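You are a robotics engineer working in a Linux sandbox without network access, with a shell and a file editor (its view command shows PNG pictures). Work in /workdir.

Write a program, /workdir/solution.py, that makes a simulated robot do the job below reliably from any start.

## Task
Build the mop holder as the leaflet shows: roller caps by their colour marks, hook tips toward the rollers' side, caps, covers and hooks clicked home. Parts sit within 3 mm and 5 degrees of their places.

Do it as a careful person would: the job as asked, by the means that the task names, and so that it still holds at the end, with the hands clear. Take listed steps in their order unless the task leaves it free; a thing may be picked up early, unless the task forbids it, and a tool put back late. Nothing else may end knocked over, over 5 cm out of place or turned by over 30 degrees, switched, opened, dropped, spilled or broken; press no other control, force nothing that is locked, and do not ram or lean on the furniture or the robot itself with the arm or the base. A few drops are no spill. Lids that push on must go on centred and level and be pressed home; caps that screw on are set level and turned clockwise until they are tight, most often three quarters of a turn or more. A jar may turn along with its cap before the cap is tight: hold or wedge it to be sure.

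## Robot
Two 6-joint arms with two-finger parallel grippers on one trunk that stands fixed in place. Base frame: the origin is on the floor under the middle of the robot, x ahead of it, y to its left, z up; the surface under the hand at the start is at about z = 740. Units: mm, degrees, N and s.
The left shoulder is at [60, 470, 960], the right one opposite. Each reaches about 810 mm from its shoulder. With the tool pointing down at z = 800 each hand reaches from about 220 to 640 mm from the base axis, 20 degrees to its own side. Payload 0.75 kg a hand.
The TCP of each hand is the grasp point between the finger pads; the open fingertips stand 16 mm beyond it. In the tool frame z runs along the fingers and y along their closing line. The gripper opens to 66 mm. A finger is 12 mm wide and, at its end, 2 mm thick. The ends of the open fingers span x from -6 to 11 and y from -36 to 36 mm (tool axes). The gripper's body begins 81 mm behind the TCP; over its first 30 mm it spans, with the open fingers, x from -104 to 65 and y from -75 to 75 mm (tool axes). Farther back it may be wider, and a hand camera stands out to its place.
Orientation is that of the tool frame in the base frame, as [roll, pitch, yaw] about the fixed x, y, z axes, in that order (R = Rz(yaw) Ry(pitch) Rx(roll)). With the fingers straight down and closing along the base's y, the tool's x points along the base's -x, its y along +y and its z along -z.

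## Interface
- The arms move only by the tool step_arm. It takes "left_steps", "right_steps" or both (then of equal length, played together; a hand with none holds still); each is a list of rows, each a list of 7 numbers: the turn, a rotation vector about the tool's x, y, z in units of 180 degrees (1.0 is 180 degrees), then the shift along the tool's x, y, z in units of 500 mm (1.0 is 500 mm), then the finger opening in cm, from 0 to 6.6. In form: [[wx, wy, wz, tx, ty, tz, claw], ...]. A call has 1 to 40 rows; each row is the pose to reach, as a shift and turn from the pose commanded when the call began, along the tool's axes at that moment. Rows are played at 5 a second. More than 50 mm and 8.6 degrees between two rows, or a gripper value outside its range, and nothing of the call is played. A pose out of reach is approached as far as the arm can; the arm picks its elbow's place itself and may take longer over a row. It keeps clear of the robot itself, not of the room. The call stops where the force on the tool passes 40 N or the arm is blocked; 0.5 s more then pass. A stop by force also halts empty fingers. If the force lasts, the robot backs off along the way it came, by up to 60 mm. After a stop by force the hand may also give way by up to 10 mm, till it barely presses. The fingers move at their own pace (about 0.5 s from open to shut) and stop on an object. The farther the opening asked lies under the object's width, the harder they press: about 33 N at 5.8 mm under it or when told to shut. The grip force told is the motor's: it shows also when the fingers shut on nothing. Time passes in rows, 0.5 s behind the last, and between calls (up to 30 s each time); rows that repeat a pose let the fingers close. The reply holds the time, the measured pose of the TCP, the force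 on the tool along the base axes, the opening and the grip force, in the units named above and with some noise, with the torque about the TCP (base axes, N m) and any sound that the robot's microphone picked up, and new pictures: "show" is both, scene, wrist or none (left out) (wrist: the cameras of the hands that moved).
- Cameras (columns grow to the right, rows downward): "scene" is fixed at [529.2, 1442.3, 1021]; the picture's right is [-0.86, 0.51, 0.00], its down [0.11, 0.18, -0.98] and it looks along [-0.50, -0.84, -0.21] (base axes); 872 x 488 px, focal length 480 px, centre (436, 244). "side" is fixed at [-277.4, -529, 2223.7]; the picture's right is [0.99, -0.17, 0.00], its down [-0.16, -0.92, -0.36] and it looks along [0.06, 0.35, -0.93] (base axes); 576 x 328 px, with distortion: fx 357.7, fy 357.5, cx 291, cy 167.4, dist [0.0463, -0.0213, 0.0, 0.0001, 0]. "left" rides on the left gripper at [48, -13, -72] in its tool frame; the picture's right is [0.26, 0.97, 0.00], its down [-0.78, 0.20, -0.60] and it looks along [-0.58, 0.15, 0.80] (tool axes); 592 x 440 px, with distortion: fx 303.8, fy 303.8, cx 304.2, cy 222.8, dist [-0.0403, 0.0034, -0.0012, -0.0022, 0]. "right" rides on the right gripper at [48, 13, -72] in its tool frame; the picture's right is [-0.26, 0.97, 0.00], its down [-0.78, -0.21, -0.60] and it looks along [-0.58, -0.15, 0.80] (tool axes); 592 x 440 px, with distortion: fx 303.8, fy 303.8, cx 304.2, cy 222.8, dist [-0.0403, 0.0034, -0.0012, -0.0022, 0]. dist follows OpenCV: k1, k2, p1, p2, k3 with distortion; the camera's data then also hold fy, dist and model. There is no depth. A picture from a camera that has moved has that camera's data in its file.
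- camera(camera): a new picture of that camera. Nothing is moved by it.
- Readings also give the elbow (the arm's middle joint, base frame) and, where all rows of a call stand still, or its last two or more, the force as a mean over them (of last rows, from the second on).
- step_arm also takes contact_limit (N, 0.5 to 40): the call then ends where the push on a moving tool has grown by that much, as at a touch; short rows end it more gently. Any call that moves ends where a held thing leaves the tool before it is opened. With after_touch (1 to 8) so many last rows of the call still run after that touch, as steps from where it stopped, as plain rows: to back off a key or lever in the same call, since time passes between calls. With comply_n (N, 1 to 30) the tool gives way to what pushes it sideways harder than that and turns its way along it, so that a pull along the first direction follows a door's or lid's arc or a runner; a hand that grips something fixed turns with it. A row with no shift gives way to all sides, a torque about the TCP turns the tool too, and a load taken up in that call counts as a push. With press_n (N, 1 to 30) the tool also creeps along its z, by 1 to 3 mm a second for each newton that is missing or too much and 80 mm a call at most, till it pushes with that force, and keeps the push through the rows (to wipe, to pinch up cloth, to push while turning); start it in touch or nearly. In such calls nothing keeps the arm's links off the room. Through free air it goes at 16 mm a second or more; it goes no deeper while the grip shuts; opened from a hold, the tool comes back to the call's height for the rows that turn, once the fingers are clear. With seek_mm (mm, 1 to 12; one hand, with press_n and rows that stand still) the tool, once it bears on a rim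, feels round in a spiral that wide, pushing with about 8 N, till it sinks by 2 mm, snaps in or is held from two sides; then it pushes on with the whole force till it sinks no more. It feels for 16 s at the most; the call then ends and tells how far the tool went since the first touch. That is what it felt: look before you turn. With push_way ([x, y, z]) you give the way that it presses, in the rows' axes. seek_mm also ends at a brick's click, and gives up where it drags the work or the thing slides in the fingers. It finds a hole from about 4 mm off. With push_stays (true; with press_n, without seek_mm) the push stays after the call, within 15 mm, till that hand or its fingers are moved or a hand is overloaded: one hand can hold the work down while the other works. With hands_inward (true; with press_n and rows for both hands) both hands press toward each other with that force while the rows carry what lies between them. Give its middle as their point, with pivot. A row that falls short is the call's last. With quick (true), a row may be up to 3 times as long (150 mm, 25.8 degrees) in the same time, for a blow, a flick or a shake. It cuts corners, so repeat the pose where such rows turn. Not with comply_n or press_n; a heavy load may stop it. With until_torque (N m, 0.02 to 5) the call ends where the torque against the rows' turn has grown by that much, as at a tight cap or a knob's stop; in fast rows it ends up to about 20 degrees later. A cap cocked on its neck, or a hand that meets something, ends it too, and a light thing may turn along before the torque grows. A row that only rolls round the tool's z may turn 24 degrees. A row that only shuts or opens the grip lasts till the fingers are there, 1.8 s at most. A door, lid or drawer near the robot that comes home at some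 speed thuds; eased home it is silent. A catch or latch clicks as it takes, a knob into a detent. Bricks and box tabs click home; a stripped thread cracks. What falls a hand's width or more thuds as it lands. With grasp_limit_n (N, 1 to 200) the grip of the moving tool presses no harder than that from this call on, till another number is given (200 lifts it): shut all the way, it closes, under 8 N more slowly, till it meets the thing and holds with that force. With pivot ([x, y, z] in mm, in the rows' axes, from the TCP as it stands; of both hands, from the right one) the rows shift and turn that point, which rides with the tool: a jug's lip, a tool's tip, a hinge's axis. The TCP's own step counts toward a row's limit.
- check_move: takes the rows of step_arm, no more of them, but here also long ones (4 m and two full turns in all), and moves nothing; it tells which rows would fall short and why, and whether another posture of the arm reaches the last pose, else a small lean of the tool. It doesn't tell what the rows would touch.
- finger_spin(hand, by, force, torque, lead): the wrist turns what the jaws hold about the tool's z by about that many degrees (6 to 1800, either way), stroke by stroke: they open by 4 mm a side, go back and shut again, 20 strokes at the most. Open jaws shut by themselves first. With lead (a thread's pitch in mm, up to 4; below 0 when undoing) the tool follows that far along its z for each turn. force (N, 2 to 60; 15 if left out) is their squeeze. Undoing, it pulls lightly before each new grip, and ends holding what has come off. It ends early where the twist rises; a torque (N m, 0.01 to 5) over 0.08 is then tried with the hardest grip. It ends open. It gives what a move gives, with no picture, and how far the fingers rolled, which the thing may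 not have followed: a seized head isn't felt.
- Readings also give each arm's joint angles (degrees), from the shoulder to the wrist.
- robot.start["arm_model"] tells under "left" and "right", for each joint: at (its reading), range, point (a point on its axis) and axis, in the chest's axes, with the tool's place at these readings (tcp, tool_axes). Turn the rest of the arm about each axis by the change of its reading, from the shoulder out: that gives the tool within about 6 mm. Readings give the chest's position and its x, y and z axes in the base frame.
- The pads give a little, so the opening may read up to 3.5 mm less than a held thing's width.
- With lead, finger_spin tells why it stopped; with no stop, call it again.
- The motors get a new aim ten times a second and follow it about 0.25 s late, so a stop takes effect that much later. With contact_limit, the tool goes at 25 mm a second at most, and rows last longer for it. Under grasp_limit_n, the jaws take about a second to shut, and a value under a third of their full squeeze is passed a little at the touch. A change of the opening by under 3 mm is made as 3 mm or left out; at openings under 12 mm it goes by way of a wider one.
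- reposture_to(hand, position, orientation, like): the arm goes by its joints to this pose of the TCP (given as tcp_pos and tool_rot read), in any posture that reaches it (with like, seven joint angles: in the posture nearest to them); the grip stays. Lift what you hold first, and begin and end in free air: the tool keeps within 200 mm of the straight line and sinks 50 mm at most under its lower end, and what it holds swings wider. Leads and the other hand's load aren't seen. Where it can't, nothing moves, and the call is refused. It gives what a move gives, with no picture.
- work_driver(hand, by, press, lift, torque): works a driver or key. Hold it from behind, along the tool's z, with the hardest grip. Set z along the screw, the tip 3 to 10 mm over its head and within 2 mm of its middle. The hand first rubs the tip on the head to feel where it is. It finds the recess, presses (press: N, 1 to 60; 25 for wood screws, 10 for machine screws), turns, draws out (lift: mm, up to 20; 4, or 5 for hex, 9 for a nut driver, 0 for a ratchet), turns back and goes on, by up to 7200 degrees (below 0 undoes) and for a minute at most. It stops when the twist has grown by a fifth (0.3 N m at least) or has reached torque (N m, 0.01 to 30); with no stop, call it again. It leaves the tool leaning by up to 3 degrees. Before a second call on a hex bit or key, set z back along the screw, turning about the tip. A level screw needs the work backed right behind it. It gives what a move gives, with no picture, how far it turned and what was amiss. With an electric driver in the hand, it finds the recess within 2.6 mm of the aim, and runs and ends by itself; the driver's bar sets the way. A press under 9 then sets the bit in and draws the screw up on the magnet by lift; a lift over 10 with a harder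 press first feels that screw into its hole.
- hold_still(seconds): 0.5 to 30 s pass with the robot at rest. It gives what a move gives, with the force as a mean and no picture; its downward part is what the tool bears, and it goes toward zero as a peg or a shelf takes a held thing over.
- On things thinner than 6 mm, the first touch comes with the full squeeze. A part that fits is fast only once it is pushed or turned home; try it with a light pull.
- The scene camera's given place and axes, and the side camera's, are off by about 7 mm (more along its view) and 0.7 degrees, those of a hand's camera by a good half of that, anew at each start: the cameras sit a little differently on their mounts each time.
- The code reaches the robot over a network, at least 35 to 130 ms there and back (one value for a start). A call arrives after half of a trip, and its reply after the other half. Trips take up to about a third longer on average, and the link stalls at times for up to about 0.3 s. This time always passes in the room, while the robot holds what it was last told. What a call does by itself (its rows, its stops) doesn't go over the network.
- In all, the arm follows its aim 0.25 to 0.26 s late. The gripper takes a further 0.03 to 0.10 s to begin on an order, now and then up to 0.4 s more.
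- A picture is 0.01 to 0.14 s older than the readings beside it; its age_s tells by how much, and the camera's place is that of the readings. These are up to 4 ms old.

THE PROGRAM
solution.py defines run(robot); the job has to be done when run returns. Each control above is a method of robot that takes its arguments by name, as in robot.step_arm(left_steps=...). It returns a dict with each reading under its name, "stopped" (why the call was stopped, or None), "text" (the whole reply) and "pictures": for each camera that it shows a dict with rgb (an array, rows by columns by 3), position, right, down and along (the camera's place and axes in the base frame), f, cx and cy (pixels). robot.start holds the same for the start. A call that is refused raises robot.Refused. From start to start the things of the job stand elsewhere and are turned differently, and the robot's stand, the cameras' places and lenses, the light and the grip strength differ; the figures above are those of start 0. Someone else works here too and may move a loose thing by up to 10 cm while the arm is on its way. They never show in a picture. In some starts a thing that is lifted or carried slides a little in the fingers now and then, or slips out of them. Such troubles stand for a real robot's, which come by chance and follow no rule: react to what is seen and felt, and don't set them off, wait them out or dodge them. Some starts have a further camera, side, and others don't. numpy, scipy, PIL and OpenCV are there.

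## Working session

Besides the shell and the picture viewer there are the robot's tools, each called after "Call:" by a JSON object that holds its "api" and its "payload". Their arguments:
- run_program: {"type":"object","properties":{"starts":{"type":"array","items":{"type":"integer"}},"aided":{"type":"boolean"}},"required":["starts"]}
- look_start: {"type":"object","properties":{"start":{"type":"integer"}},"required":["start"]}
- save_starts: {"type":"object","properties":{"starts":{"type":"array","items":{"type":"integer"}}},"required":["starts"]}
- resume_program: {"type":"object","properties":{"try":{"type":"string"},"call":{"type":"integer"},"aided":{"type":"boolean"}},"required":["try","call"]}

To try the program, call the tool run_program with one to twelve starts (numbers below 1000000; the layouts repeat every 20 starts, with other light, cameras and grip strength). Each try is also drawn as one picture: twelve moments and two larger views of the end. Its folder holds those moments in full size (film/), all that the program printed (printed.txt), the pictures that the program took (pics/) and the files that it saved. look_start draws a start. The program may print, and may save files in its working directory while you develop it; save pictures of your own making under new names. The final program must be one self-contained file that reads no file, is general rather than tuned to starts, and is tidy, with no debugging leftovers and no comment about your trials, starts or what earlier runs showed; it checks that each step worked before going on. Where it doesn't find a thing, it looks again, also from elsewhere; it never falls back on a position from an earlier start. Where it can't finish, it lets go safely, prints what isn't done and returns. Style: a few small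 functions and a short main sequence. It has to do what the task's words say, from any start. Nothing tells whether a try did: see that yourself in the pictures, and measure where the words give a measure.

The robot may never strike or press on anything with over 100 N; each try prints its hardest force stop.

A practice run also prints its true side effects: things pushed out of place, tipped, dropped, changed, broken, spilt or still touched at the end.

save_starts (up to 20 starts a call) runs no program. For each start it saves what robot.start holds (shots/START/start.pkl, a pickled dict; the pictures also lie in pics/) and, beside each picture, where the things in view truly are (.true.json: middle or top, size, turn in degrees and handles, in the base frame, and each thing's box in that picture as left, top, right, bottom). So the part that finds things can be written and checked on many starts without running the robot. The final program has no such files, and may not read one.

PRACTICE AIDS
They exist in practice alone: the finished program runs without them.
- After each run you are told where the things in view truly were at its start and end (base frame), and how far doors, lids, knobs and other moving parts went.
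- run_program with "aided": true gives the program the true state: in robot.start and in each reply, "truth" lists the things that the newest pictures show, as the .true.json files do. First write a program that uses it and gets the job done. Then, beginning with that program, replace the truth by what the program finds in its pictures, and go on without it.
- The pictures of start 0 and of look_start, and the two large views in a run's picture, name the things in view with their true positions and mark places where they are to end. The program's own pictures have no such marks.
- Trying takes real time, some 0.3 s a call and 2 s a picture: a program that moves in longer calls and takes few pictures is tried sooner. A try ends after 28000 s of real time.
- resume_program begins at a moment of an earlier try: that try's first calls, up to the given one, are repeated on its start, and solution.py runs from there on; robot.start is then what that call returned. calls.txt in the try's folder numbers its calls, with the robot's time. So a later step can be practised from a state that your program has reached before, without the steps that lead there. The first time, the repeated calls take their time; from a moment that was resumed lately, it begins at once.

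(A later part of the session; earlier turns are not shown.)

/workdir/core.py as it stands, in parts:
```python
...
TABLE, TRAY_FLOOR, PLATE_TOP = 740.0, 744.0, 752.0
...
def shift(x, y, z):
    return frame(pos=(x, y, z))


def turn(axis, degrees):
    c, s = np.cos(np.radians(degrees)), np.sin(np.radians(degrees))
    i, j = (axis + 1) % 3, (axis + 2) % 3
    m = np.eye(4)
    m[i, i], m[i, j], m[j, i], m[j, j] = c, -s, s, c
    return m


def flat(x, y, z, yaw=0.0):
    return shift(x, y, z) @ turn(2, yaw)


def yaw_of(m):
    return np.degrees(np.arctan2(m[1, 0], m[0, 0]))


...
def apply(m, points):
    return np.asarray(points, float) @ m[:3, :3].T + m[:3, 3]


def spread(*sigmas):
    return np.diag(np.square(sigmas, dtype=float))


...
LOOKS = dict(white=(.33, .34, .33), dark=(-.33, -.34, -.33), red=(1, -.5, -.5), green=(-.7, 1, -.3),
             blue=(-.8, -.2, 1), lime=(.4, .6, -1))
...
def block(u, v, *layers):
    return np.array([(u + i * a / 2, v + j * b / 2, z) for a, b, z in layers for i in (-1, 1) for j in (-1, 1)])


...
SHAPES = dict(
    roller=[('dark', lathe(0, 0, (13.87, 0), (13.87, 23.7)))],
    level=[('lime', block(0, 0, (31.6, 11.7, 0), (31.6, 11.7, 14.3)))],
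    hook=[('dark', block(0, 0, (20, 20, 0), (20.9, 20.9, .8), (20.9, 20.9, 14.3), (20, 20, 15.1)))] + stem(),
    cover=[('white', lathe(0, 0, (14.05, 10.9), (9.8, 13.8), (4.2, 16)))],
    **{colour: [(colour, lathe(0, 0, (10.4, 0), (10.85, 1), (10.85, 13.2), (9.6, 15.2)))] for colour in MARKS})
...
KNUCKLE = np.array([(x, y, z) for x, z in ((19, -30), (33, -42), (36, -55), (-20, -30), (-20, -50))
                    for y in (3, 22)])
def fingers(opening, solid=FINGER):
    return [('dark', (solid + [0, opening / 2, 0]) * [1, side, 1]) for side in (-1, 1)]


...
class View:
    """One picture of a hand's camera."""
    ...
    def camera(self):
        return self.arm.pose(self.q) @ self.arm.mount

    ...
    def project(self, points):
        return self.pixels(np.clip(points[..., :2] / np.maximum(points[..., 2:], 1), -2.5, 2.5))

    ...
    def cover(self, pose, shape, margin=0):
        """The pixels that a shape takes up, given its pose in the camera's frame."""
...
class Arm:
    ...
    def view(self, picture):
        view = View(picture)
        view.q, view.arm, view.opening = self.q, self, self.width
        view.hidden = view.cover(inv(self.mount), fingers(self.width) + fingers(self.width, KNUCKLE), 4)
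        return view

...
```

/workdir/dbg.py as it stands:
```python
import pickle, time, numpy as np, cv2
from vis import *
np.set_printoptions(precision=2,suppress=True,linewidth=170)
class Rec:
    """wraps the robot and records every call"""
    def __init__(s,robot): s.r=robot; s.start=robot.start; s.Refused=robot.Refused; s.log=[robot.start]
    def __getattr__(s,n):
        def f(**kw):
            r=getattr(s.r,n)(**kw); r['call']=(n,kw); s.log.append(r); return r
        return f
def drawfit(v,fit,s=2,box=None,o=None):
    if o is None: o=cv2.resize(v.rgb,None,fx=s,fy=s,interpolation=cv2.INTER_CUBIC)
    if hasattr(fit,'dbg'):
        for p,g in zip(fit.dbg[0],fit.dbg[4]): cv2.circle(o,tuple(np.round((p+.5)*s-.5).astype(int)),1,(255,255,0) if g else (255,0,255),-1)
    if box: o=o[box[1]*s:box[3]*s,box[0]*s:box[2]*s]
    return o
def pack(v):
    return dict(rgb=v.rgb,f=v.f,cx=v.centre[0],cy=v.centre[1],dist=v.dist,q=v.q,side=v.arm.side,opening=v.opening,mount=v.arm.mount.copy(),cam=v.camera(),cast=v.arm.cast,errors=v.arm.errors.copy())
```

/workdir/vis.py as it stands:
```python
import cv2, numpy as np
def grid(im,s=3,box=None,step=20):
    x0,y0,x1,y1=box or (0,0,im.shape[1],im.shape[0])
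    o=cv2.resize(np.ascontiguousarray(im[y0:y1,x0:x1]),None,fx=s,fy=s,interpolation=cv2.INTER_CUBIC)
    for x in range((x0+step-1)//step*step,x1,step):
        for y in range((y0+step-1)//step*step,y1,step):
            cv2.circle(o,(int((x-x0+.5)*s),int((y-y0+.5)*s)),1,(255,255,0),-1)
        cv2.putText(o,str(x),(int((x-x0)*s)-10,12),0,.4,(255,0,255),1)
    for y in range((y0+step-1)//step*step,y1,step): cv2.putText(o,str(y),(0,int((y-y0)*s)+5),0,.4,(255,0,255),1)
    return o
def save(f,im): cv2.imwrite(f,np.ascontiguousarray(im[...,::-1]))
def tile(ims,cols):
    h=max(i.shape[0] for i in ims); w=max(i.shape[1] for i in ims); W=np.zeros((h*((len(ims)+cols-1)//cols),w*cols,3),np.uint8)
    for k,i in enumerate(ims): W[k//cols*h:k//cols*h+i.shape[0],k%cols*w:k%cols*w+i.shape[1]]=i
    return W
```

Call:
{"api": "run_program", "payload": {"starts": [20,21,24,30,34,37], "aided": true}}

```text
start 20: the program ran to its end; ended at 43 s after 33 calls; force stops 0; side effects: none; picture: runs/016_start20/film.png
truly, at the start (base frame, mm): mop holder plate middle [427.0, -80.0, 763.0], turned -94.0 degrees; rubber roller middle [290.0, 325.0, 756.0], turned 90.0 degrees; rubber roller middle [290.0, 275.0, 756.0], turned 90.0 degrees; rubber roller middle [290.0, 225.0, 756.0], turned 90.0 degrees; rubber roller middle [365.0, 342.0, 756.0], turned 143.0 degrees; rubber roller middle [335.0, 276.0, 756.0], turned 8.0 degrees; rubber roller middle [350.0, 225.0, 756.0], turned 90.0 degrees; spirit level middle [444.0, -530.0, 747.0], turned 176.0 degrees; red roller cap middle [490.0, 325.0, 752.0], turned 90.0 degrees; red roller cap middle [430.0, 325.0, 752.0], turned 90.0 degrees; blue roller cap middle [495.0, 176.0, 748.0], turned 105.0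 degrees; blue roller cap middle [400.0, 213.0, 752.0], turned -95.0 degrees; green roller cap middle [524.0, 270.0, 752.0], turned -152.0 degrees; green roller cap middle [430.0, 275.0, 752.0], turned 90.0 degrees; cloth hook middle [310.0, -377.0, 755.0], turned -173.0 degrees; cloth hook middle [297.0, -437.0, 755.0], turned -122.0 degrees
truly, at the end (base frame, mm): mop holder plate middle [427.0, -80.0, 763.0], turned -94.0 degrees; rubber roller middle [290.0, 325.0, 756.0], turned 90.0 degrees; rubber roller middle [290.0, 275.0, 756.0], turned 90.0 degrees; rubber roller middle [290.0, 225.0, 756.0], turned 90.0 degrees; rubber roller middle [365.0, 342.0, 756.0], turned 143.0 degrees; rubber roller middle [335.0, 276.0, 756.0], turned 8.0 degrees; rubber roller middle [350.0, 225.0, 756.0], turned 90.0 degrees; spirit level middle [444.0, -530.0, 747.0], turned 176.0 degrees; red roller cap middle [490.0, 325.0, 752.0], turned 90.0 degrees; red roller cap middle [430.0, 325.0, 752.0], turned 90.0 degrees; blue roller cap middle [495.0, 176.0, 748.0], turned 105.0 degrees; blue roller cap middle [400.0, 213.0, 752.0], turned -95.0 degrees; green roller cap middle [524.0, 270.0, 752.0], turned -152.0 degrees; green roller cap middle [430.0, 275.0, 752.0], turned 90.0 degrees; cloth hook middle [310.0, -377.0, 755.0], turned -173.0 degrees; cloth hook middle [297.0, -437.0, 755.0], turned -122.0 degrees
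True 0.97 True 1.00 296 0.94 316 0.98 511 0.92 273 0.98 385 0.96 334 0.96 513 0.94 285 0.96 [427.41 -77.05 -93.59]

start 21: the program ran to its end; ended at 43 s after 33 calls; force stops 0; side effects: none; picture: runs/016_start21/film.png
truly, at the start (base frame, mm): mop holder plate middle [548.0, 15.0, 763.0], turned -100.0 degrees; rubber roller middle [319.0, 407.0, 756.0], turned 63.0 degrees; rubber roller middle [340.0, 350.0, 756.0], turned 97.0 degrees; rubber roller middle [346.0, 301.0, 756.0], turned 97.0 degrees; rubber roller middle [422.0, 408.0, 756.0], turned 103.0 degrees; rubber roller middle [400.0, 358.0, 756.0], turned 97.0 degrees; rubber roller middle [406.0, 308.0, 756.0], turned 97.0 degrees; spirit level middle [535.0, -268.0, 751.0], turned -19.0 degrees; red roller cap middle [533.0, 424.0, 752.0], turned 97.0 degrees; red roller cap middle [473.0, 417.0, 752.0], turned 97.0 degrees; blue roller cap middle [511.0, 330.0, 752.0], turned -149.0 degrees; blue roller cap middle [466.0, 306.0, 752.0], turned 162.0 degrees; green roller cap middle [566.0, 383.0, 752.0], turned -136.0 degrees; green roller cap middle [481.0, 381.0, 752.0], turned -160.0 degrees; cloth hook middle [330.0, -292.0, 766.0], turned -82.0 degrees; cloth hook middle [333.0, -372.0, 766.0], turned -98.0 degrees
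truly, at the end (base frame, mm): mop holder plate middle [548.0, 15.0, 763.0], turned -100.0 degrees; rubber roller middle [319.0, 407.0, 756.0], turned 63.0 degrees; rubber roller middle [340.0, 350.0, 756.0], turned 97.0 degrees; rubber roller middle [346.0, 301.0, 756.0], turned 97.0 degrees; rubber roller middle [422.0, 408.0, 756.0], turned 103.0 degrees; rubber roller middle [400.0, 358.0, 756.0], turned 97.0 degrees; rubber roller middle [406.0, 308.0, 756.0], turned 97.0 degrees; spirit level middle [535.0, -268.0, 751.0], turned -19.0 degrees; red roller cap middle [533.0, 424.0, 752.0], turned 97.0 degrees; red roller cap middle [473.0, 417.0, 752.0], turned 97.0 degrees; blue roller cap middle [511.0, 330.0, 752.0], turned -149.0 degrees; blue roller cap middle [466.0, 306.0, 752.0], turned 162.0 degrees; green roller cap middle [566.0, 383.0, 752.0], turned -136.0 degrees; green roller cap middle [481.0, 381.0, 752.0], turned -160.0 degrees; cloth hook middle [330.0, -292.0, 766.0], turned -82.0 degrees; cloth hook middle [333.0, -372.0, 766.0], turned -98.0 degrees
True 0.98 True 0.95 342 0.91 358 0.97 494 0.91 307 0.97 315 0.96 469 0.96 352 0.98 359 0.98 [549.    23.99 -99.1 ]

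start 24: the program ran to its end; ended at 42 s after 33 calls; force stops 0; side effects: none; picture: runs/016_start24/film.png
truly, at the start (base frame, mm): mop holder plate middle [553.0, -15.0, 763.0], turned 89.0 degrees; rubber roller middle [362.0, 371.0, 756.0], turned 172.0 degrees; rubber roller middle [380.0, 322.0, 756.0], turned 95.0 degrees; rubber roller middle [385.0, 272.0, 756.0], turned 95.0 degrees; rubber roller middle [436.0, 377.0, 756.0], turned 95.0 degrees; rubber roller middle [452.0, 328.0, 756.0], turned 57.0 degrees; rubber roller middle [445.0, 278.0, 756.0], turned 95.0 degrees; spirit level middle [376.0, -481.0, 747.0], turned -19.0 degrees; red roller cap middle [575.0, 390.0, 752.0], turned 95.0 degrees; red roller cap middle [515.0, 384.0, 752.0], turned 95.0 degrees; blue roller cap middle [626.0, 325.0, 752.0], turned -54.0 degrees; blue roller cap middle [524.0, 285.0, 752.0], turned 95.0 degrees; green roller cap middle [580.0, 340.0, 752.0], turned 95.0 degrees; green roller cap middle [542.0, 334.0, 752.0], turned 162.0 degrees; cloth hook middle [396.0, -335.0, 766.0], turned -84.0 degrees; cloth hook middle [396.0, -415.0, 766.0], turned -100.0 degrees
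truly, at the end (base frame, mm): mop holder plate middle [553.0, -15.0, 763.0], turned 89.0 degrees; rubber roller middle [362.0, 371.0, 756.0], turned 172.0 degrees; rubber roller middle [380.0, 322.0, 756.0], turned 95.0 degrees; rubber roller middle [385.0, 272.0, 756.0], turned 95.0 degrees; rubber roller middle [436.0, 377.0, 756.0], turned 95.0 degrees; rubber roller middle [452.0, 328.0, 756.0], turned 57.0 degrees; rubber roller middle [445.0, 278.0, 756.0], turned 95.0 degrees; spirit level middle [376.0, -481.0, 747.0], turned -19.0 degrees; red roller cap middle [575.0, 390.0, 752.0], turned 95.0 degrees; red roller cap middle [515.0, 384.0, 752.0], turned 95.0 degrees; blue roller cap middle [626.0, 325.0, 752.0], turned -54.0 degrees; blue roller cap middle [524.0, 285.0, 752.0], turned 95.0 degrees; green roller cap middle [580.0, 340.0, 752.0], turned 95.0 degrees; green roller cap middle [542.0, 334.0, 752.0], turned 162.0 degrees; cloth hook middle [396.0, -335.0, 766.0], turned -84.0 degrees; cloth hook middle [396.0, -415.0, 766.0], turned -100.0 degrees
True 0.96 True 0.97 377 0.94 539 0.96 293 0.89 364 0.88 350 0.96 493 0.97 357 0.90 408 0.84 [551.32 -13.92  88.86]

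start 30: the program ran to its end; ended at 43 s after 33 calls; force stops 0; side effects: none; picture: runs/016_start30/film.png
truly, at the start (base frame, mm): mop holder plate middle [550.0, -15.0, 763.0], turned 78.0 degrees; rubber roller middle [409.0, 386.0, 756.0], turned 91.0 degrees; rubber roller middle [410.0, 336.0, 756.0], turned 91.0 degrees; rubber roller middle [410.0, 286.0, 756.0], turned 91.0 degrees; rubber roller middle [469.0, 387.0, 756.0], turned 91.0 degrees; rubber roller middle [470.0, 337.0, 756.0], turned 91.0 degrees; rubber roller middle [470.0, 287.0, 756.0], turned 91.0 degrees; spirit level middle [382.0, -369.0, 751.0], turned 142.0 degrees; red roller cap middle [593.0, 392.0, 752.0], turned -112.0 degrees; red roller cap middle [528.0, 408.0, 752.0], turned 72.0 degrees; blue roller cap middle [632.0, 277.0, 752.0], turned -40.0 degrees; blue roller cap middle [573.0, 288.0, 752.0], turned -14.0 degrees; green roller cap middle [610.0, 339.0, 752.0], turned 91.0 degrees; green roller cap middle [531.0, 329.0, 752.0], turned 137.0 degrees; cloth hook middle [446.0, -320.0, 755.0], turned -56.0 degrees; cloth hook middle [373.0, -428.0, 755.0], turned 107.0 degrees
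truly, at the end (base frame, mm): mop holder plate middle [550.0, -15.0, 763.0], turned 78.0 degrees; rubber roller middle [409.0, 386.0, 756.0], turned 91.0 degrees; rubber roller middle [410.0, 336.0, 756.0], turned 91.0 degrees; rubber roller middle [410.0, 286.0, 756.0], turned 91.0 degrees; rubber roller middle [469.0, 387.0, 756.0], turned 91.0 degrees; rubber roller middle [470.0, 337.0, 756.0], turned 91.0 degrees; rubber roller middle [470.0, 287.0, 756.0], turned 91.0 degrees; spirit level middle [382.0, -369.0, 751.0], turned 142.0 degrees; red roller cap middle [593.0, 392.0, 752.0], turned -112.0 degrees; red roller cap middle [528.0, 408.0, 752.0], turned 72.0 degrees; blue roller cap middle [632.0, 277.0, 752.0], turned -40.0 degrees; blue roller cap middle [573.0, 288.0, 752.0], turned -14.0 degrees; green roller cap middle [610.0, 339.0, 752.0], turned 91.0 degrees; green roller cap middle [531.0, 329.0, 752.0], turned 137.0 degrees; cloth hook middle [446.0, -320.0, 755.0], turned -56.0 degrees; cloth hook middle [373.0, -428.0, 755.0], turned 107.0 degrees
True 0.97 True 0.99 365 0.90 450 0.93 409 0.79 323 0.86 387 0.96 489 0.95 294 0.88 416 0.83 [553.16  -9.47  78.67]

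start 34: the program ran to its end; ended at 45 s after 33 calls; force stops 0; side effects: none; picture: runs/016_start34/film.png
truly, at the start (base frame, mm): mop holder plate middle [506.0, -24.0, 763.0], turned 51.0 degrees; rubber roller middle [388.0, 390.0, 756.0], turned 90.0 degrees; rubber roller middle [387.0, 340.0, 756.0], turned 90.0 degrees; rubber roller middle [387.0, 290.0, 756.0], turned 90.0 degrees; rubber roller middle [448.0, 390.0, 756.0], turned 90.0 degrees; rubber roller middle [447.0, 340.0, 756.0], turned 90.0 degrees; rubber roller middle [427.0, 225.0, 752.0], turned -39.0 degrees; spirit level middle [595.0, -347.0, 751.0], turned 22.0 degrees; red roller cap middle [600.0, 405.0, 752.0], turned -60.0 degrees; red roller cap middle [530.0, 409.0, 752.0], turned 57.0 degrees; blue roller cap middle [605.0, 270.0, 752.0], turned 68.0 degrees; blue roller cap middle [513.0, 293.0, 752.0], turned -143.0 degrees; green roller cap middle [587.0, 339.0, 752.0], turned 90.0 degrees; green roller cap middle [527.0, 339.0, 752.0], turned 90.0 degrees; cloth hook middle [416.0, -357.0, 755.0], turned -55.0 degrees; cloth hook middle [398.0, -413.0, 755.0], turned 144.0 degrees
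truly, at the end (base frame, mm): mop holder plate middle [506.0, -24.0, 763.0], turned 51.0 degrees; rubber roller middle [388.0, 390.0, 756.0], turned 90.0 degrees; rubber roller middle [387.0, 340.0, 756.0], turned 90.0 degrees; rubber roller middle [387.0, 290.0, 756.0], turned 90.0 degrees; rubber roller middle [448.0, 390.0, 756.0], turned 90.0 degrees; rubber roller middle [447.0, 340.0, 756.0], turned 90.0 degrees; rubber roller middle [427.0, 225.0, 752.0], turned -39.0 degrees; spirit level middle [595.0, -347.0, 751.0], turned 22.0 degrees; red roller cap middle [600.0, 405.0, 752.0], turned -60.0 degrees; red roller cap middle [530.0, 409.0, 752.0], turned 57.0 degrees; blue roller cap middle [605.0, 270.0, 752.0], turned 68.0 degrees; blue roller cap middle [513.0, 293.0, 752.0], turned -143.0 degrees; green roller cap middle [587.0, 339.0, 752.0], turned 90.0 degrees; green roller cap middle [527.0, 339.0, 752.0], turned 90.0 degrees; cloth hook middle [416.0, -357.0, 755.0], turned -55.0 degrees; cloth hook middle [398.0, -413.0, 755.0], turned 144.0 degrees
True 0.97 True 0.93 249 0.80 370 0.92 416 0.80 360 0.88 348 0.86 327 0.88 397 0.91 213 0.91 [503.51 -20.43  51.92]

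start 37: the program ran to its end; ended at 45 s after 33 calls; force stops 0; side effects: none; picture: runs/016_start37/film.png
truly, at the start (base frame, mm): mop holder plate middle [595.0, -73.0, 763.0], turned -90.0 degrees; rubber roller middle [391.0, 332.0, 756.0], turned 89.0 degrees; rubber roller middle [391.0, 282.0, 756.0], turned 89.0 degrees; rubber roller middle [390.0, 232.0, 756.0], turned 89.0 degrees; rubber roller middle [451.0, 331.0, 756.0], turned 89.0 degrees; rubber roller middle [451.0, 281.0, 756.0], turned 89.0 degrees; rubber roller middle [450.0, 231.0, 756.0], turned 89.0 degrees; spirit level middle [605.0, -425.0, 751.0], turned -78.0 degrees; red roller cap middle [633.0, 304.0, 752.0], turned 180.0 degrees; red roller cap middle [499.0, 322.0, 752.0], turned -70.0 degrees; blue roller cap middle [629.0, 251.0, 752.0], turned 0.0 degrees; blue roller cap middle [508.0, 177.0, 748.0], turned -124.0 degrees; green roller cap middle [591.0, 280.0, 752.0], turned 89.0 degrees; green roller cap middle [531.0, 280.0, 752.0], turned 89.0 degrees; cloth hook middle [396.0, -385.0, 766.0], turned -84.0 degrees; cloth hook middle [396.0, -465.0, 766.0], turned -100.0 degrees
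truly, at the end (base frame, mm): mop holder plate middle [595.0, -73.0, 763.0], turned -90.0 degrees; rubber roller middle [391.0, 332.0, 756.0], turned 89.0 degrees; rubber roller middle [391.0, 282.0, 756.0], turned 89.0 degrees; rubber roller middle [390.0, 232.0, 756.0], turned 89.0 degrees; rubber roller middle [451.0, 331.0, 756.0], turned 89.0 degrees; rubber roller middle [451.0, 281.0, 756.0], turned 89.0 degrees; rubber roller middle [450.0, 231.0, 756.0], turned 89.0 degrees; spirit level middle [605.0, -425.0, 751.0], turned -78.0 degrees; red roller cap middle [633.0, 304.0, 752.0], turned 180.0 degrees; red roller cap middle [499.0, 322.0, 752.0], turned -70.0 degrees; blue roller cap middle [629.0, 251.0, 752.0], turned 0.0 degrees; blue roller cap middle [508.0, 177.0, 748.0], turned -124.0 degrees; green roller cap middle [591.0, 280.0, 752.0], turned 89.0 degrees; green roller cap middle [531.0, 280.0, 752.0], turned 89.0 degrees; cloth hook middle [396.0, -385.0, 766.0], turned -84.0 degrees; cloth hook middle [396.0, -465.0, 766.0], turned -100.0 degrees
True 0.99 True 1.00 287 0.92 372 0.96 395 0.92 304 0.98 307 0.89 408 0.83 400 0.94 364 0.96 [596.79 -71.01 -89.36]
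```

```bash
cd /workdir && cat > off.py <<'E'
"""offline helpers: rebuild views from packs"""
import pickle, glob
from core import *
from dbg import *
class FakeArm:
    def __init__(s,p): s.p=p; s.mount=p['mount']; s.cast=p.get('cast',np.array([0,-.02])); s.side=p['side']; s.sign=1 if s.side=='left' else -1
    def pose(s,q=None,errors=None): return s.p['cam']@inv(s.mount)
def mk(p):
    v=View(p); v.arm=FakeArm(p); v.q=p['q']; v.opening=p['opening']
    v.hidden=v.cover(inv(p['mount']),fingers(p['opening'])+fingers(p['opening'],KNUCKLE),4); return v
def get(run,*tags): return [mk(s) for t,s in pickle.load(open(f'runs/{run}/log.pkl','rb'))[1] if not tags or t in tags]
E
cat > /tmp/a.py <<'E'
import sys; sys.path.insert(0,'/workdir')
from off import *
ims=[]
for r in ('016_start20','016_start21','016_start24','016_start30'):
    for v in get(r,'tray'): ims.append(cv2.resize(v.rgb[:400,90:520],None,fx=.75,fy=.75,interpolation=cv2.INTER_AREA))
save('v/a.png',tile(ims,6))
E
python3 /tmp/a.py
```

```text
(no output)
```

View /workdir/v/a.png

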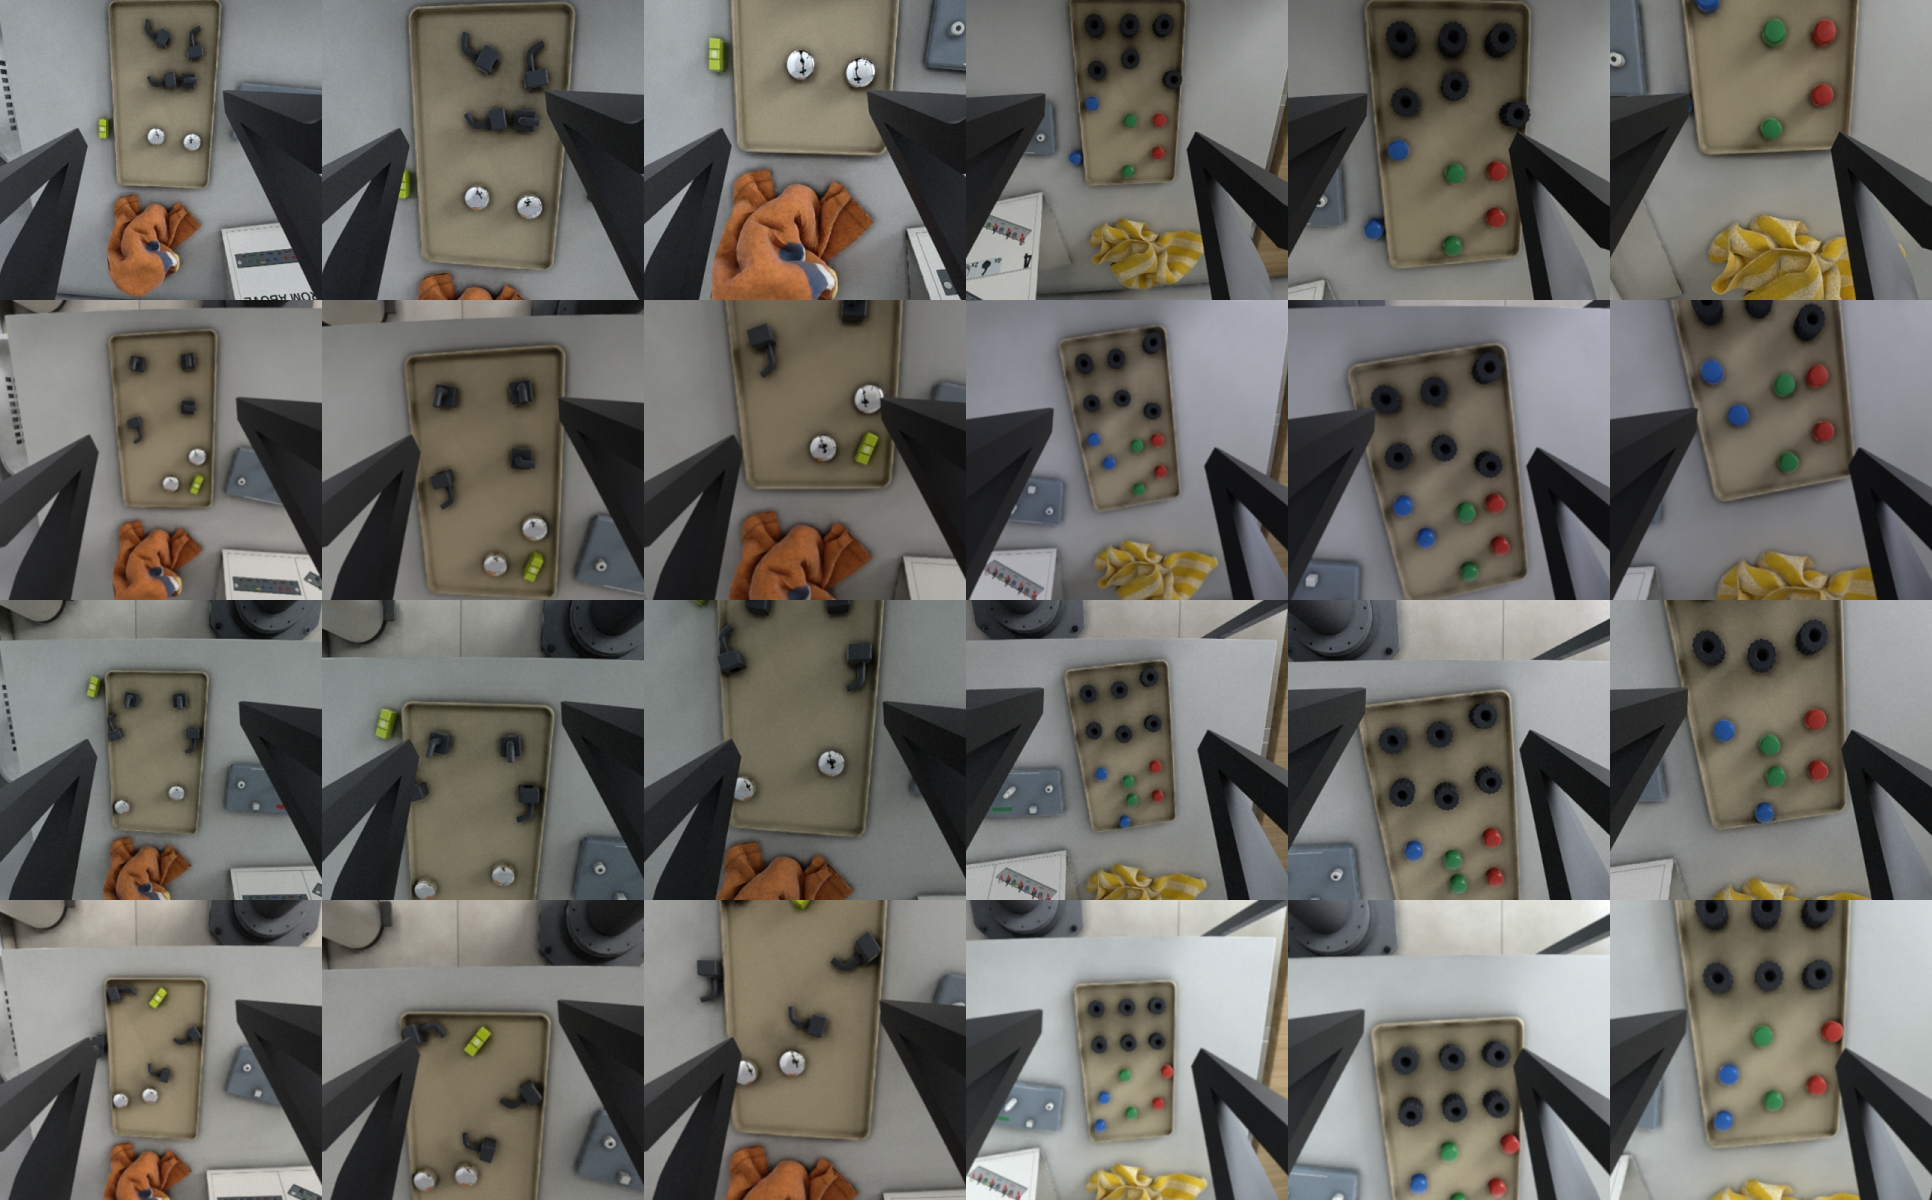

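```bash
cd /workdir && cat > find.py <<'E'
from core import *

# ---------------------------------------------------------------- finding loose parts

CORNER, CELLS = np.array([180, -680]), (600, 1320)
GRID = np.stack(np.meshgrid(*map(np.arange, CELLS), indexing='ij'), -1) + CORNER
SIGHT = 754.0


def paint(image, points, value, corner=CORNER):
    """Fills the convex hull of table points in a map of one pixel a millimetre."""
    hull = cv2.convexHull(np.round((points[:, :2] - corner)[:, ::-1] * 8).astype(np.int32))
    return cv2.fillConvexPoly(image, hull, value, shift=3)


def disc(size):
    return cv2.getStructuringElement(cv2.MORPH_ELLIPSE, (size, size))


def colours(tint):
    """Masks for the colours, from the logarithms of red and blue over green."""
    red, blue = tint[..., 0], tint[..., 1]
    return dict(red=(red > .45) & (blue > -red / 2), green=(red < -.33) & (blue < -.1), blue=blue - red > .6,
                lime=(blue < -.55) & (red < .04), khaki=(abs(blue + .26) < .15) & (abs(red - .09) < .1))


class Plan:
    """A picture laid flat on the table, one pixel a millimetre, with a mask for each look."""

    def __init__(self, view):
        self.view, self.camera = view, view.camera()
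        uv = view.project(apply(inv(self.camera), np.dstack([GRID, np.full(CELLS, SIGHT)])[::4, ::4] + [1.5, 1.5, 0]))
        uv = cv2.resize(uv.astype(np.float32), CELLS[::-1])
        self.seen = cv2.remap(np.uint8(~view.hidden), uv, None, cv2.INTER_NEAREST) > 0
        rgb = cv2.remap(view.smooth, uv, None, cv2.INTER_LINEAR) + 8
        self.masks = colours(np.log(rgb[..., ::2] / rgb[..., 1:2]) - view.arm.cast)
        grey = rgb.mean(2) * self.seen
        box = np.ones((41, 41))
        self.masks['dark'] = grey < .6 * cv2.morphologyEx(grey, cv2.MORPH_CLOSE, box)
        grey = cv2.morphologyEx(np.where(self.seen, grey, 0), cv2.MORPH_CLOSE, disc(11))
        self.masks['white'] = grey > 1.15 * cv2.morphologyEx(np.where(self.seen, grey, 300), cv2.MORPH_OPEN, disc(33))
        self.rgb = rgb

    def shadow(self, points):
        """Where points show in the plan."""
        eye = self.camera[:3, 3]
        return eye + (points - eye) * (SIGHT - eye[2]) / np.minimum(points[:, 2:] - eye[2], -1)

    def draw(self, image, pose, shape, value, corner=CORNER):
        for _, points in shape:
            paint(image, self.shadow(apply(pose, points)), value, corner)
        return image

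    def match(self, mask, cell, kind, floor):
        """The resting poses of a kind that best cover the mask near a cell."""
        patch = cv2.getRectSubPix(mask, (141, 141), tuple(map(float, cell[::-1])))
        middle, scored = GRID[cell], []
        for rest, yaw in product(RESTS[kind], YAWS.get(kind, [0])):
            pose = flat(*middle, floor, yaw) @ rest
            pose = shift(*middle - self.shadow(apply(pose, [(0, 0, 8)]))[0, :2], 0) @ pose
            template = self.draw(np.zeros((121, 121), np.float32), pose, SHAPES[kind], 1, middle - 60)
            _, score, _, at = cv2.minMaxLoc(cv2.matchTemplate(patch, template, cv2.TM_CCORR))
            scored.append((score, shift(at[1] - 10, at[0] - 10, 0) @ pose))
        return [pose for _, pose in sorted(scored, key=lambda pair: -pair[0])[:4]]

    def parts(self, floor):
        """The parts that rest where the floor's height is known."""
        found = []
        for look in LOOKS:
            mask = np.float32(self.seen * (self.masks[look] * 2 - 1.))
            left = np.float32(mask > 0)
            for _ in range(16):
                fill = cv2.blur(cv2.blur(left, (9, 9)), (5, 5)) * (floor > 0)
                cell = np.unravel_index(fill.argmax(), CELLS)
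                if fill[cell] < .75:
                    break
                cv2.circle(left, tuple(map(int, cell[::-1])), 12, 0, -1)
                part = max((self.trace(kind, pose) for kind in SHAPES if SHAPES[kind][0][0] == look
                            for pose in self.match(mask, cell, kind, floor[cell])), key=lambda part: part.score)
                self.tried.append(part)
                if part.fit.share > .7:
                    found.append(part)
                    self.draw(left, part.pose, SHAPES[part.kind], 0)
                    self.draw(mask, part.pose, SHAPES[part.kind], 0)
        return found

    def trace(self, kind, pose):
        level = np.kron(np.eye(2), pose[:3, :3])
        cov = level.T @ spread(2, 2, .7, .3, .3, 8 * (kind in YAWS) + .1) @ level
        fit = self.view.fit(inv(self.camera) @ pose, SHAPES[kind], cov, (5, 3, 2, 2), step=2)
        return Part(kind, self.camera @ fit.pose, fit)


class Part:
    def __init__(self, kind, pose, fit):
        self.kind, self.pose, self.fit = kind, pose, fit
        self.score = fit.hits * (3 * fit.share - 2)


RESTS = {kind: [np.eye(4)] for kind in SHAPES}
RESTS['hook'] += [shift(0, 0, 10.45) @ turn(1, 90) @ turn(2, angle) for angle in (0, 90, 180, 270)]
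YAWS = dict(hook=range(0, 360, 15), level=range(0, 180, 15))


def find_tray(plan):
    """The pose of the khaki tray in a plan."""
    mask = cv2.morphologyEx(np.uint8(plan.masks['khaki'] & plan.seen), cv2.MORPH_OPEN, disc(5))
    for contour in cv2.findContours(mask, cv2.RETR_EXTERNAL, cv2.CHAIN_APPROX_SIMPLE)[0]:
        middle, size, angle = cv2.minAreaRect(np.float32(contour[:, 0, ::-1] + CORNER))
        if abs(max(size) - 300) < 25 and abs(min(size) - 168) < 20:
            return flat(*middle, TABLE, (angle + 90 * (size[0] < size[1]) + 90) % 180 - 90), size
E
cat > /tmp/a.py <<'E'
import sys,time; sys.path.insert(0,'/workdir')
from off import *
from find import *
ims=[]
for r in sys.argv[1:]:
    V=get(r,'tray')
    for k,v in enumerate(V):
        t=time.time(); P=Plan(v); P.tried=[]; t1=time.time()-t
        if k%3==0:
            tr=find_tray(P); print(r,v.arm.side,tr and (tr[0][:2,3],yaw_of(tr[0]),tr[1]))
            floor=np.zeros(CELLS,np.float32); paint(floor,apply(tr[0],block(0,0,(340,300,0))),740); paint(floor,apply(tr[0],block(0,0,(300,168,0))),744)
        F=P.parts(floor); print('  %.1f %.1f'%(t1,time.time()-t),' '.join('%s:%.2f'%(p.kind[:3],p.fit.share) for p in F),'|',' '.join('%s:%.2f'%(p.kind[:3],p.fit.share) for p in P.tried if p not in F))
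        o=v.rgb.copy()
        for p in P.tried: drawfit(v,p.fit,1,o=o)
        ims.append(o[:330,130:450])
save('v/a.png',tile(ims,6))
E
python3 /tmp/a.py 016_start20 016_start21 016_start24 016_start30
```

```text
016_start20 right (array([ 402.5, -423.5]), np.float64(0.0), (173.0, 299.0))
  0.1 1.6 cov:1.00 cov:1.00 rol:0.76 rol:0.72 rol:0.80 rol:0.72 lev:0.97 | cov:0.36 cov:0.42 cov:0.39 cov:0.33 cov:0.25 cov:0.37 cov:0.28 cov:0.24 cov:0.26 rol:0.64 hoo:0.41 hoo:0.68 hoo:0.50 hoo:0.64 hoo:0.48 hoo:0.60
  0.1 1.9 cov:0.96 cov:1.00 hoo:0.81 rol:0.73 lev:1.00 | cov:0.45 cov:0.21 cov:0.17 cov:0.31 cov:0.18 cov:0.30 hoo:0.63 rol:0.60 rol:0.50 rol:0.31 rol:0.52 hoo:0.65 hoo:0.58 rol:0.34 hoo:0.50 hoo:0.31 hoo:0.32
  0.1 0.3 cov:0.80 cov:0.80 lev:0.86 | cov:0.27 cov:0.14 hoo:0.45
016_start20 left (array([400., 277.]), np.float64(0.0), (167.99996948242188, 291.99993896484375))
  0.1 1.8 rol:0.94 rol:1.00 rol:1.00 rol:1.00 rol:1.00 rol:0.84 red:1.00 red:1.00 gre:0.90 gre:0.93 blu:1.00 blu:0.93 | cov:0.49 cov:0.33 cov:0.15 cov:0.22 cov:0.39 cov:0.37 cov:0.38 cov:0.33 cov:0.20 cov:0.32 cov:0.36 cov:0.23 cov:0.36 cov:0.10 cov:0.47 cov:0.24 rol:0.59 hoo:0.46 hoo:0.68 rol:0.40 hoo:0.57 hoo:0.66
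  0.1 2.0 rol:0.92 rol:0.92 rol:0.99 rol:0.95 rol:0.92 rol:0.78 hoo:0.75 hoo:0.76 red:0.81 red:1.00 gre:0.86 gre:0.95 blu:1.00 blu:0.98 | cov:0.17 cov:0.39 cov:0.24 cov:0.22 cov:0.34 cov:0.41 cov:0.34 cov:0.25 cov:0.30 cov:0.22 cov:0.12 cov:0.27 cov:0.23 cov:0.32 cov:0.33 cov:0.12 hoo:0.68 hoo:0.56 hoo:0.43 hoo:0.57 hoo:0.64
  0.1 0.9 rol:0.80 hoo:0.75 red:1.00 red:1.00 gre:1.00 gre:0.93 blu:1.00 | cov:0.17 cov:0.18 cov:0.14 cov:0.17 cov:0.13 hoo:0.63 rol:0.59 hoo:0.61
016_start21 right (array([ 443.35, -319.68]), np.float64(3.2704875469207764), (300.02490234375, 170.94970703125))
  0.1 1.5 cov:1.00 cov:0.90 hoo:0.95 hoo:0.90 hoo:1.00 hoo:0.83 lev:1.00 | cov:0.33 cov:0.33 cov:0.27 cov:0.53 cov:0.26 cov:0.16 cov:0.30 cov:0.50 cov:0.34 cov:0.39 cov:0.39 cov:0.50 cov:0.29 rol:0.32 hoo:0.67 hoo:0.58 hoo:0.56 hoo:0.37 rol:0.32
  0.1 1.5 cov:0.98 cov:0.98 hoo:0.79 rol:0.74 hoo:0.83 hoo:0.88 lev:1.00 | cov:0.23 cov:0.19 cov:0.29 cov:0.34 cov:0.30 cov:0.03 cov:0.33 cov:0.15 cov:0.24 cov:0.45 cov:0.36 cov:0.23 rol:0.31 hoo:0.59 rol:0.33 rol:0.19 hoo:0.31 hoo:0.55
  0.1 0.9 cov:0.94 cov:0.98 rol:0.87 hoo:0.73 lev:1.00 | cov:0.12 cov:0.29 cov:0.36 rol:0.27 rol:0.18 rol:0.21
016_start21 left (array([444.79, 372.42]), np.float64(7.969610214233398), (297.12237548828125, 167.9817657470703))
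  0.1 1.8 rol:1.00 rol:1.00 rol:1.00 rol:1.00 rol:1.00 red:0.93 red:0.93 gre:1.00 gre:0.93 blu:1.00 blu:1.00 | cov:0.25 cov:0.27 cov:0.30 cov:0.39 cov:0.19 cov:0.00 cov:0.20 cov:0.35 cov:0.38 cov:0.19 cov:0.30 cov:0.30 cov:0.05 hoo:0.49 hoo:0.49 hoo:0.62 hoo:0.46 rol:0.11 hoo:0.17 hoo:0.61
  0.1 2.1 rol:0.93 rol:0.96 rol:0.98 rol:0.97 rol:0.95 red:1.00 red:0.83 gre:0.83 gre:0.76 blu:1.00 blu:1.00 | cov:0.26 cov:0.19 cov:0.30 cov:0.22 cov:0.31 cov:0.22 cov:0.19 cov:0.40 cov:0.31 cov:0.60 cov:0.06 cov:0.16 hoo:0.44 hoo:0.49 hoo:0.47 hoo:0.53 hoo:0.59 hoo:0.11 hoo:0.23 rol:0.24 hoo:0.38 lev:0.00
  0.1 1.3 rol:1.00 rol:1.00 rol:0.87 red:1.00 red:0.93 gre:1.00 gre:1.00 blu:1.00 blu:1.00 | cov:0.50 cov:0.41 cov:0.25 cov:0.20 cov:0.28 cov:0.32 cov:0.32 cov:0.24 cov:0.44 hoo:0.69 hoo:0.48 hoo:0.68 rol:0.66 hoo:0.51
016_start24 right (array([ 499.76, -374.84]), np.float64(0.5509039759635926), (298.5342712402344, 170.25173950195312))
  0.1 1.4 cov:0.93 cov:0.90 hoo:0.82 hoo:0.75 hoo:0.95 lev:1.00 | cov:0.50 cov:0.50 cov:0.31 hoo:0.49 rol:0.28 rol:0.50 hoo:0.58 rol:0.58 hoo:0.50
  0.1 1.3 cov:0.93 cov:0.80 hoo:0.73 hoo:0.84 hoo:0.77 hoo:1.00 lev:1.00 | cov:0.38 cov:0.36 cov:0.19 hoo:0.44 rol:0.53 hoo:0.50 hoo:0.53
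  0.1 1.4 cov:1.00 cov:0.86 hoo:0.85 hoo:0.86 | cov:0.39 cov:0.32 cov:0.23 rol:0.53 hoo:0.68 hoo:0.68 rol:0.47 rol:0.47 hoo:0.49 rol:0.51
016_start24 left (array([488.95, 333.59]), np.float64(5.19442892074585), (296.9572448730469, 168.84915161132812))
  0.1 1.7 rol:0.83 rol:1.00 rol:1.00 rol:1.00 rol:1.00 rol:1.00 red:1.00 red:1.00 gre:0.96 gre:0.89 blu:1.00 blu:1.00 | cov:0.34 cov:0.57 cov:0.37 cov:0.12 cov:0.24 cov:0.53 cov:0.10 cov:0.28 hoo:0.58 hoo:0.56 hoo:0.50 hoo:0.24 hoo:0.48
  0.1 2.1 cov:0.71 rol:0.83 rol:0.93 rol:0.98 rol:0.95 rol:1.00 rol:0.91 red:1.00 red:1.00 gre:0.95 gre:0.81 blu:1.00 blu:0.83 | cov:0.19 cov:0.22 cov:0.16 cov:0.36 cov:0.52 cov:0.35 cov:0.27 cov:0.42 cov:0.21 cov:0.62 cov:0.23 cov:0.26 cov:0.19 cov:0.22 cov:0.31 hoo:0.44 hoo:0.52 hoo:0.64 hoo:0.62 hoo:0.67 hoo:0.16 rol:0.61 rol:0.27 lev:0.00
  0.1 1.2 rol:0.92 rol:0.93 rol:0.88 red:1.00 red:1.00 gre:0.98 gre:0.98 blu:1.00 blu:1.00 | cov:0.32 cov:0.28 cov:0.31 cov:0.46 cov:0.27 cov:0.00 cov:0.24 cov:0.34 cov:0.31 cov:0.46 cov:0.20 cov:0.17 cov:0.14 cov:0.48 hoo:0.52 hoo:0.43 hoo:0.46 hoo:0.65
016_start30 right (array([ 505.99, -370.66]), np.float64(0.9877604246139525), (298.8694152832031, 171.9572296142578))
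  0.1 2.0 cov:0.87 cov:0.93 hoo:0.74 hoo:0.86 lev:1.00 | cov:0.24 cov:0.25 rol:0.39 rol:0.54 rol:0.46 hoo:0.68 rol:0.23 rol:0.44 rol:0.58 hoo:0.43 hoo:0.63 rol:0.57 rol:0.56 hoo:0.41
  0.1 1.6 cov:0.81 cov:0.85 hoo:0.86 lev:1.00 | cov:0.23 hoo:0.51 hoo:0.50 rol:0.68 rol:0.36 rol:0.70 hoo:0.50 hoo:0.24 rol:0.45 rol:0.68 hoo:0.55
  0.1 1.4 cov:0.92 cov:0.89 hoo:0.76 rol:0.74 lev:0.88 | hoo:0.65 hoo:0.55 rol:0.58 hoo:0.20 hoo:0.47 rol:0.58 hoo:0.18
016_start30 left (array([516.18, 343.32]), np.float64(1.7899105548858645), (297.542236328125, 168.10543823242188))
  0.1 1.4 rol:1.00 rol:1.00 rol:1.00 rol:1.00 rol:0.97 rol:1.00 red:1.00 red:1.00 gre:0.78 blu:0.81 blu:1.00 | cov:0.28 cov:0.26 cov:0.38 cov:0.24 cov:0.29 cov:0.19 cov:0.41 hoo:0.50 hoo:0.70 hoo:0.50 gre:0.65
  0.1 2.2 rol:0.92 rol:1.00 rol:0.93 rol:0.90 rol:0.82 rol:1.00 red:0.86 red:0.83 gre:0.74 gre:0.71 blu:0.88 blu:1.00 | cov:0.21 cov:0.25 cov:0.33 cov:0.30 cov:0.19 cov:0.28 cov:0.36 cov:0.30 cov:0.43 cov:0.31 cov:0.28 cov:0.30 cov:0.00 cov:0.00 cov:0.36 cov:0.23 hoo:0.47 rol:0.45 hoo:0.58 hoo:0.70 hoo:0.68 hoo:0.55 hoo:0.42 hoo:0.57 hoo:0.63 lev:0.00
  0.1 1.7 rol:0.96 rol:0.98 rol:0.91 rol:0.98 rol:0.97 rol:0.90 rol:0.87 hoo:0.78 red:1.00 red:1.00 gre:0.93 gre:0.98 blu:1.00 blu:0.98 | cov:0.44 cov:0.28 cov:0.26 cov:0.30 cov:0.37 cov:0.35 cov:0.22 cov:0.12 cov:0.19 cov:0.27 cov:0.44 cov:0.20 hoo:0.52 rol:0.15 hoo:0.42
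```

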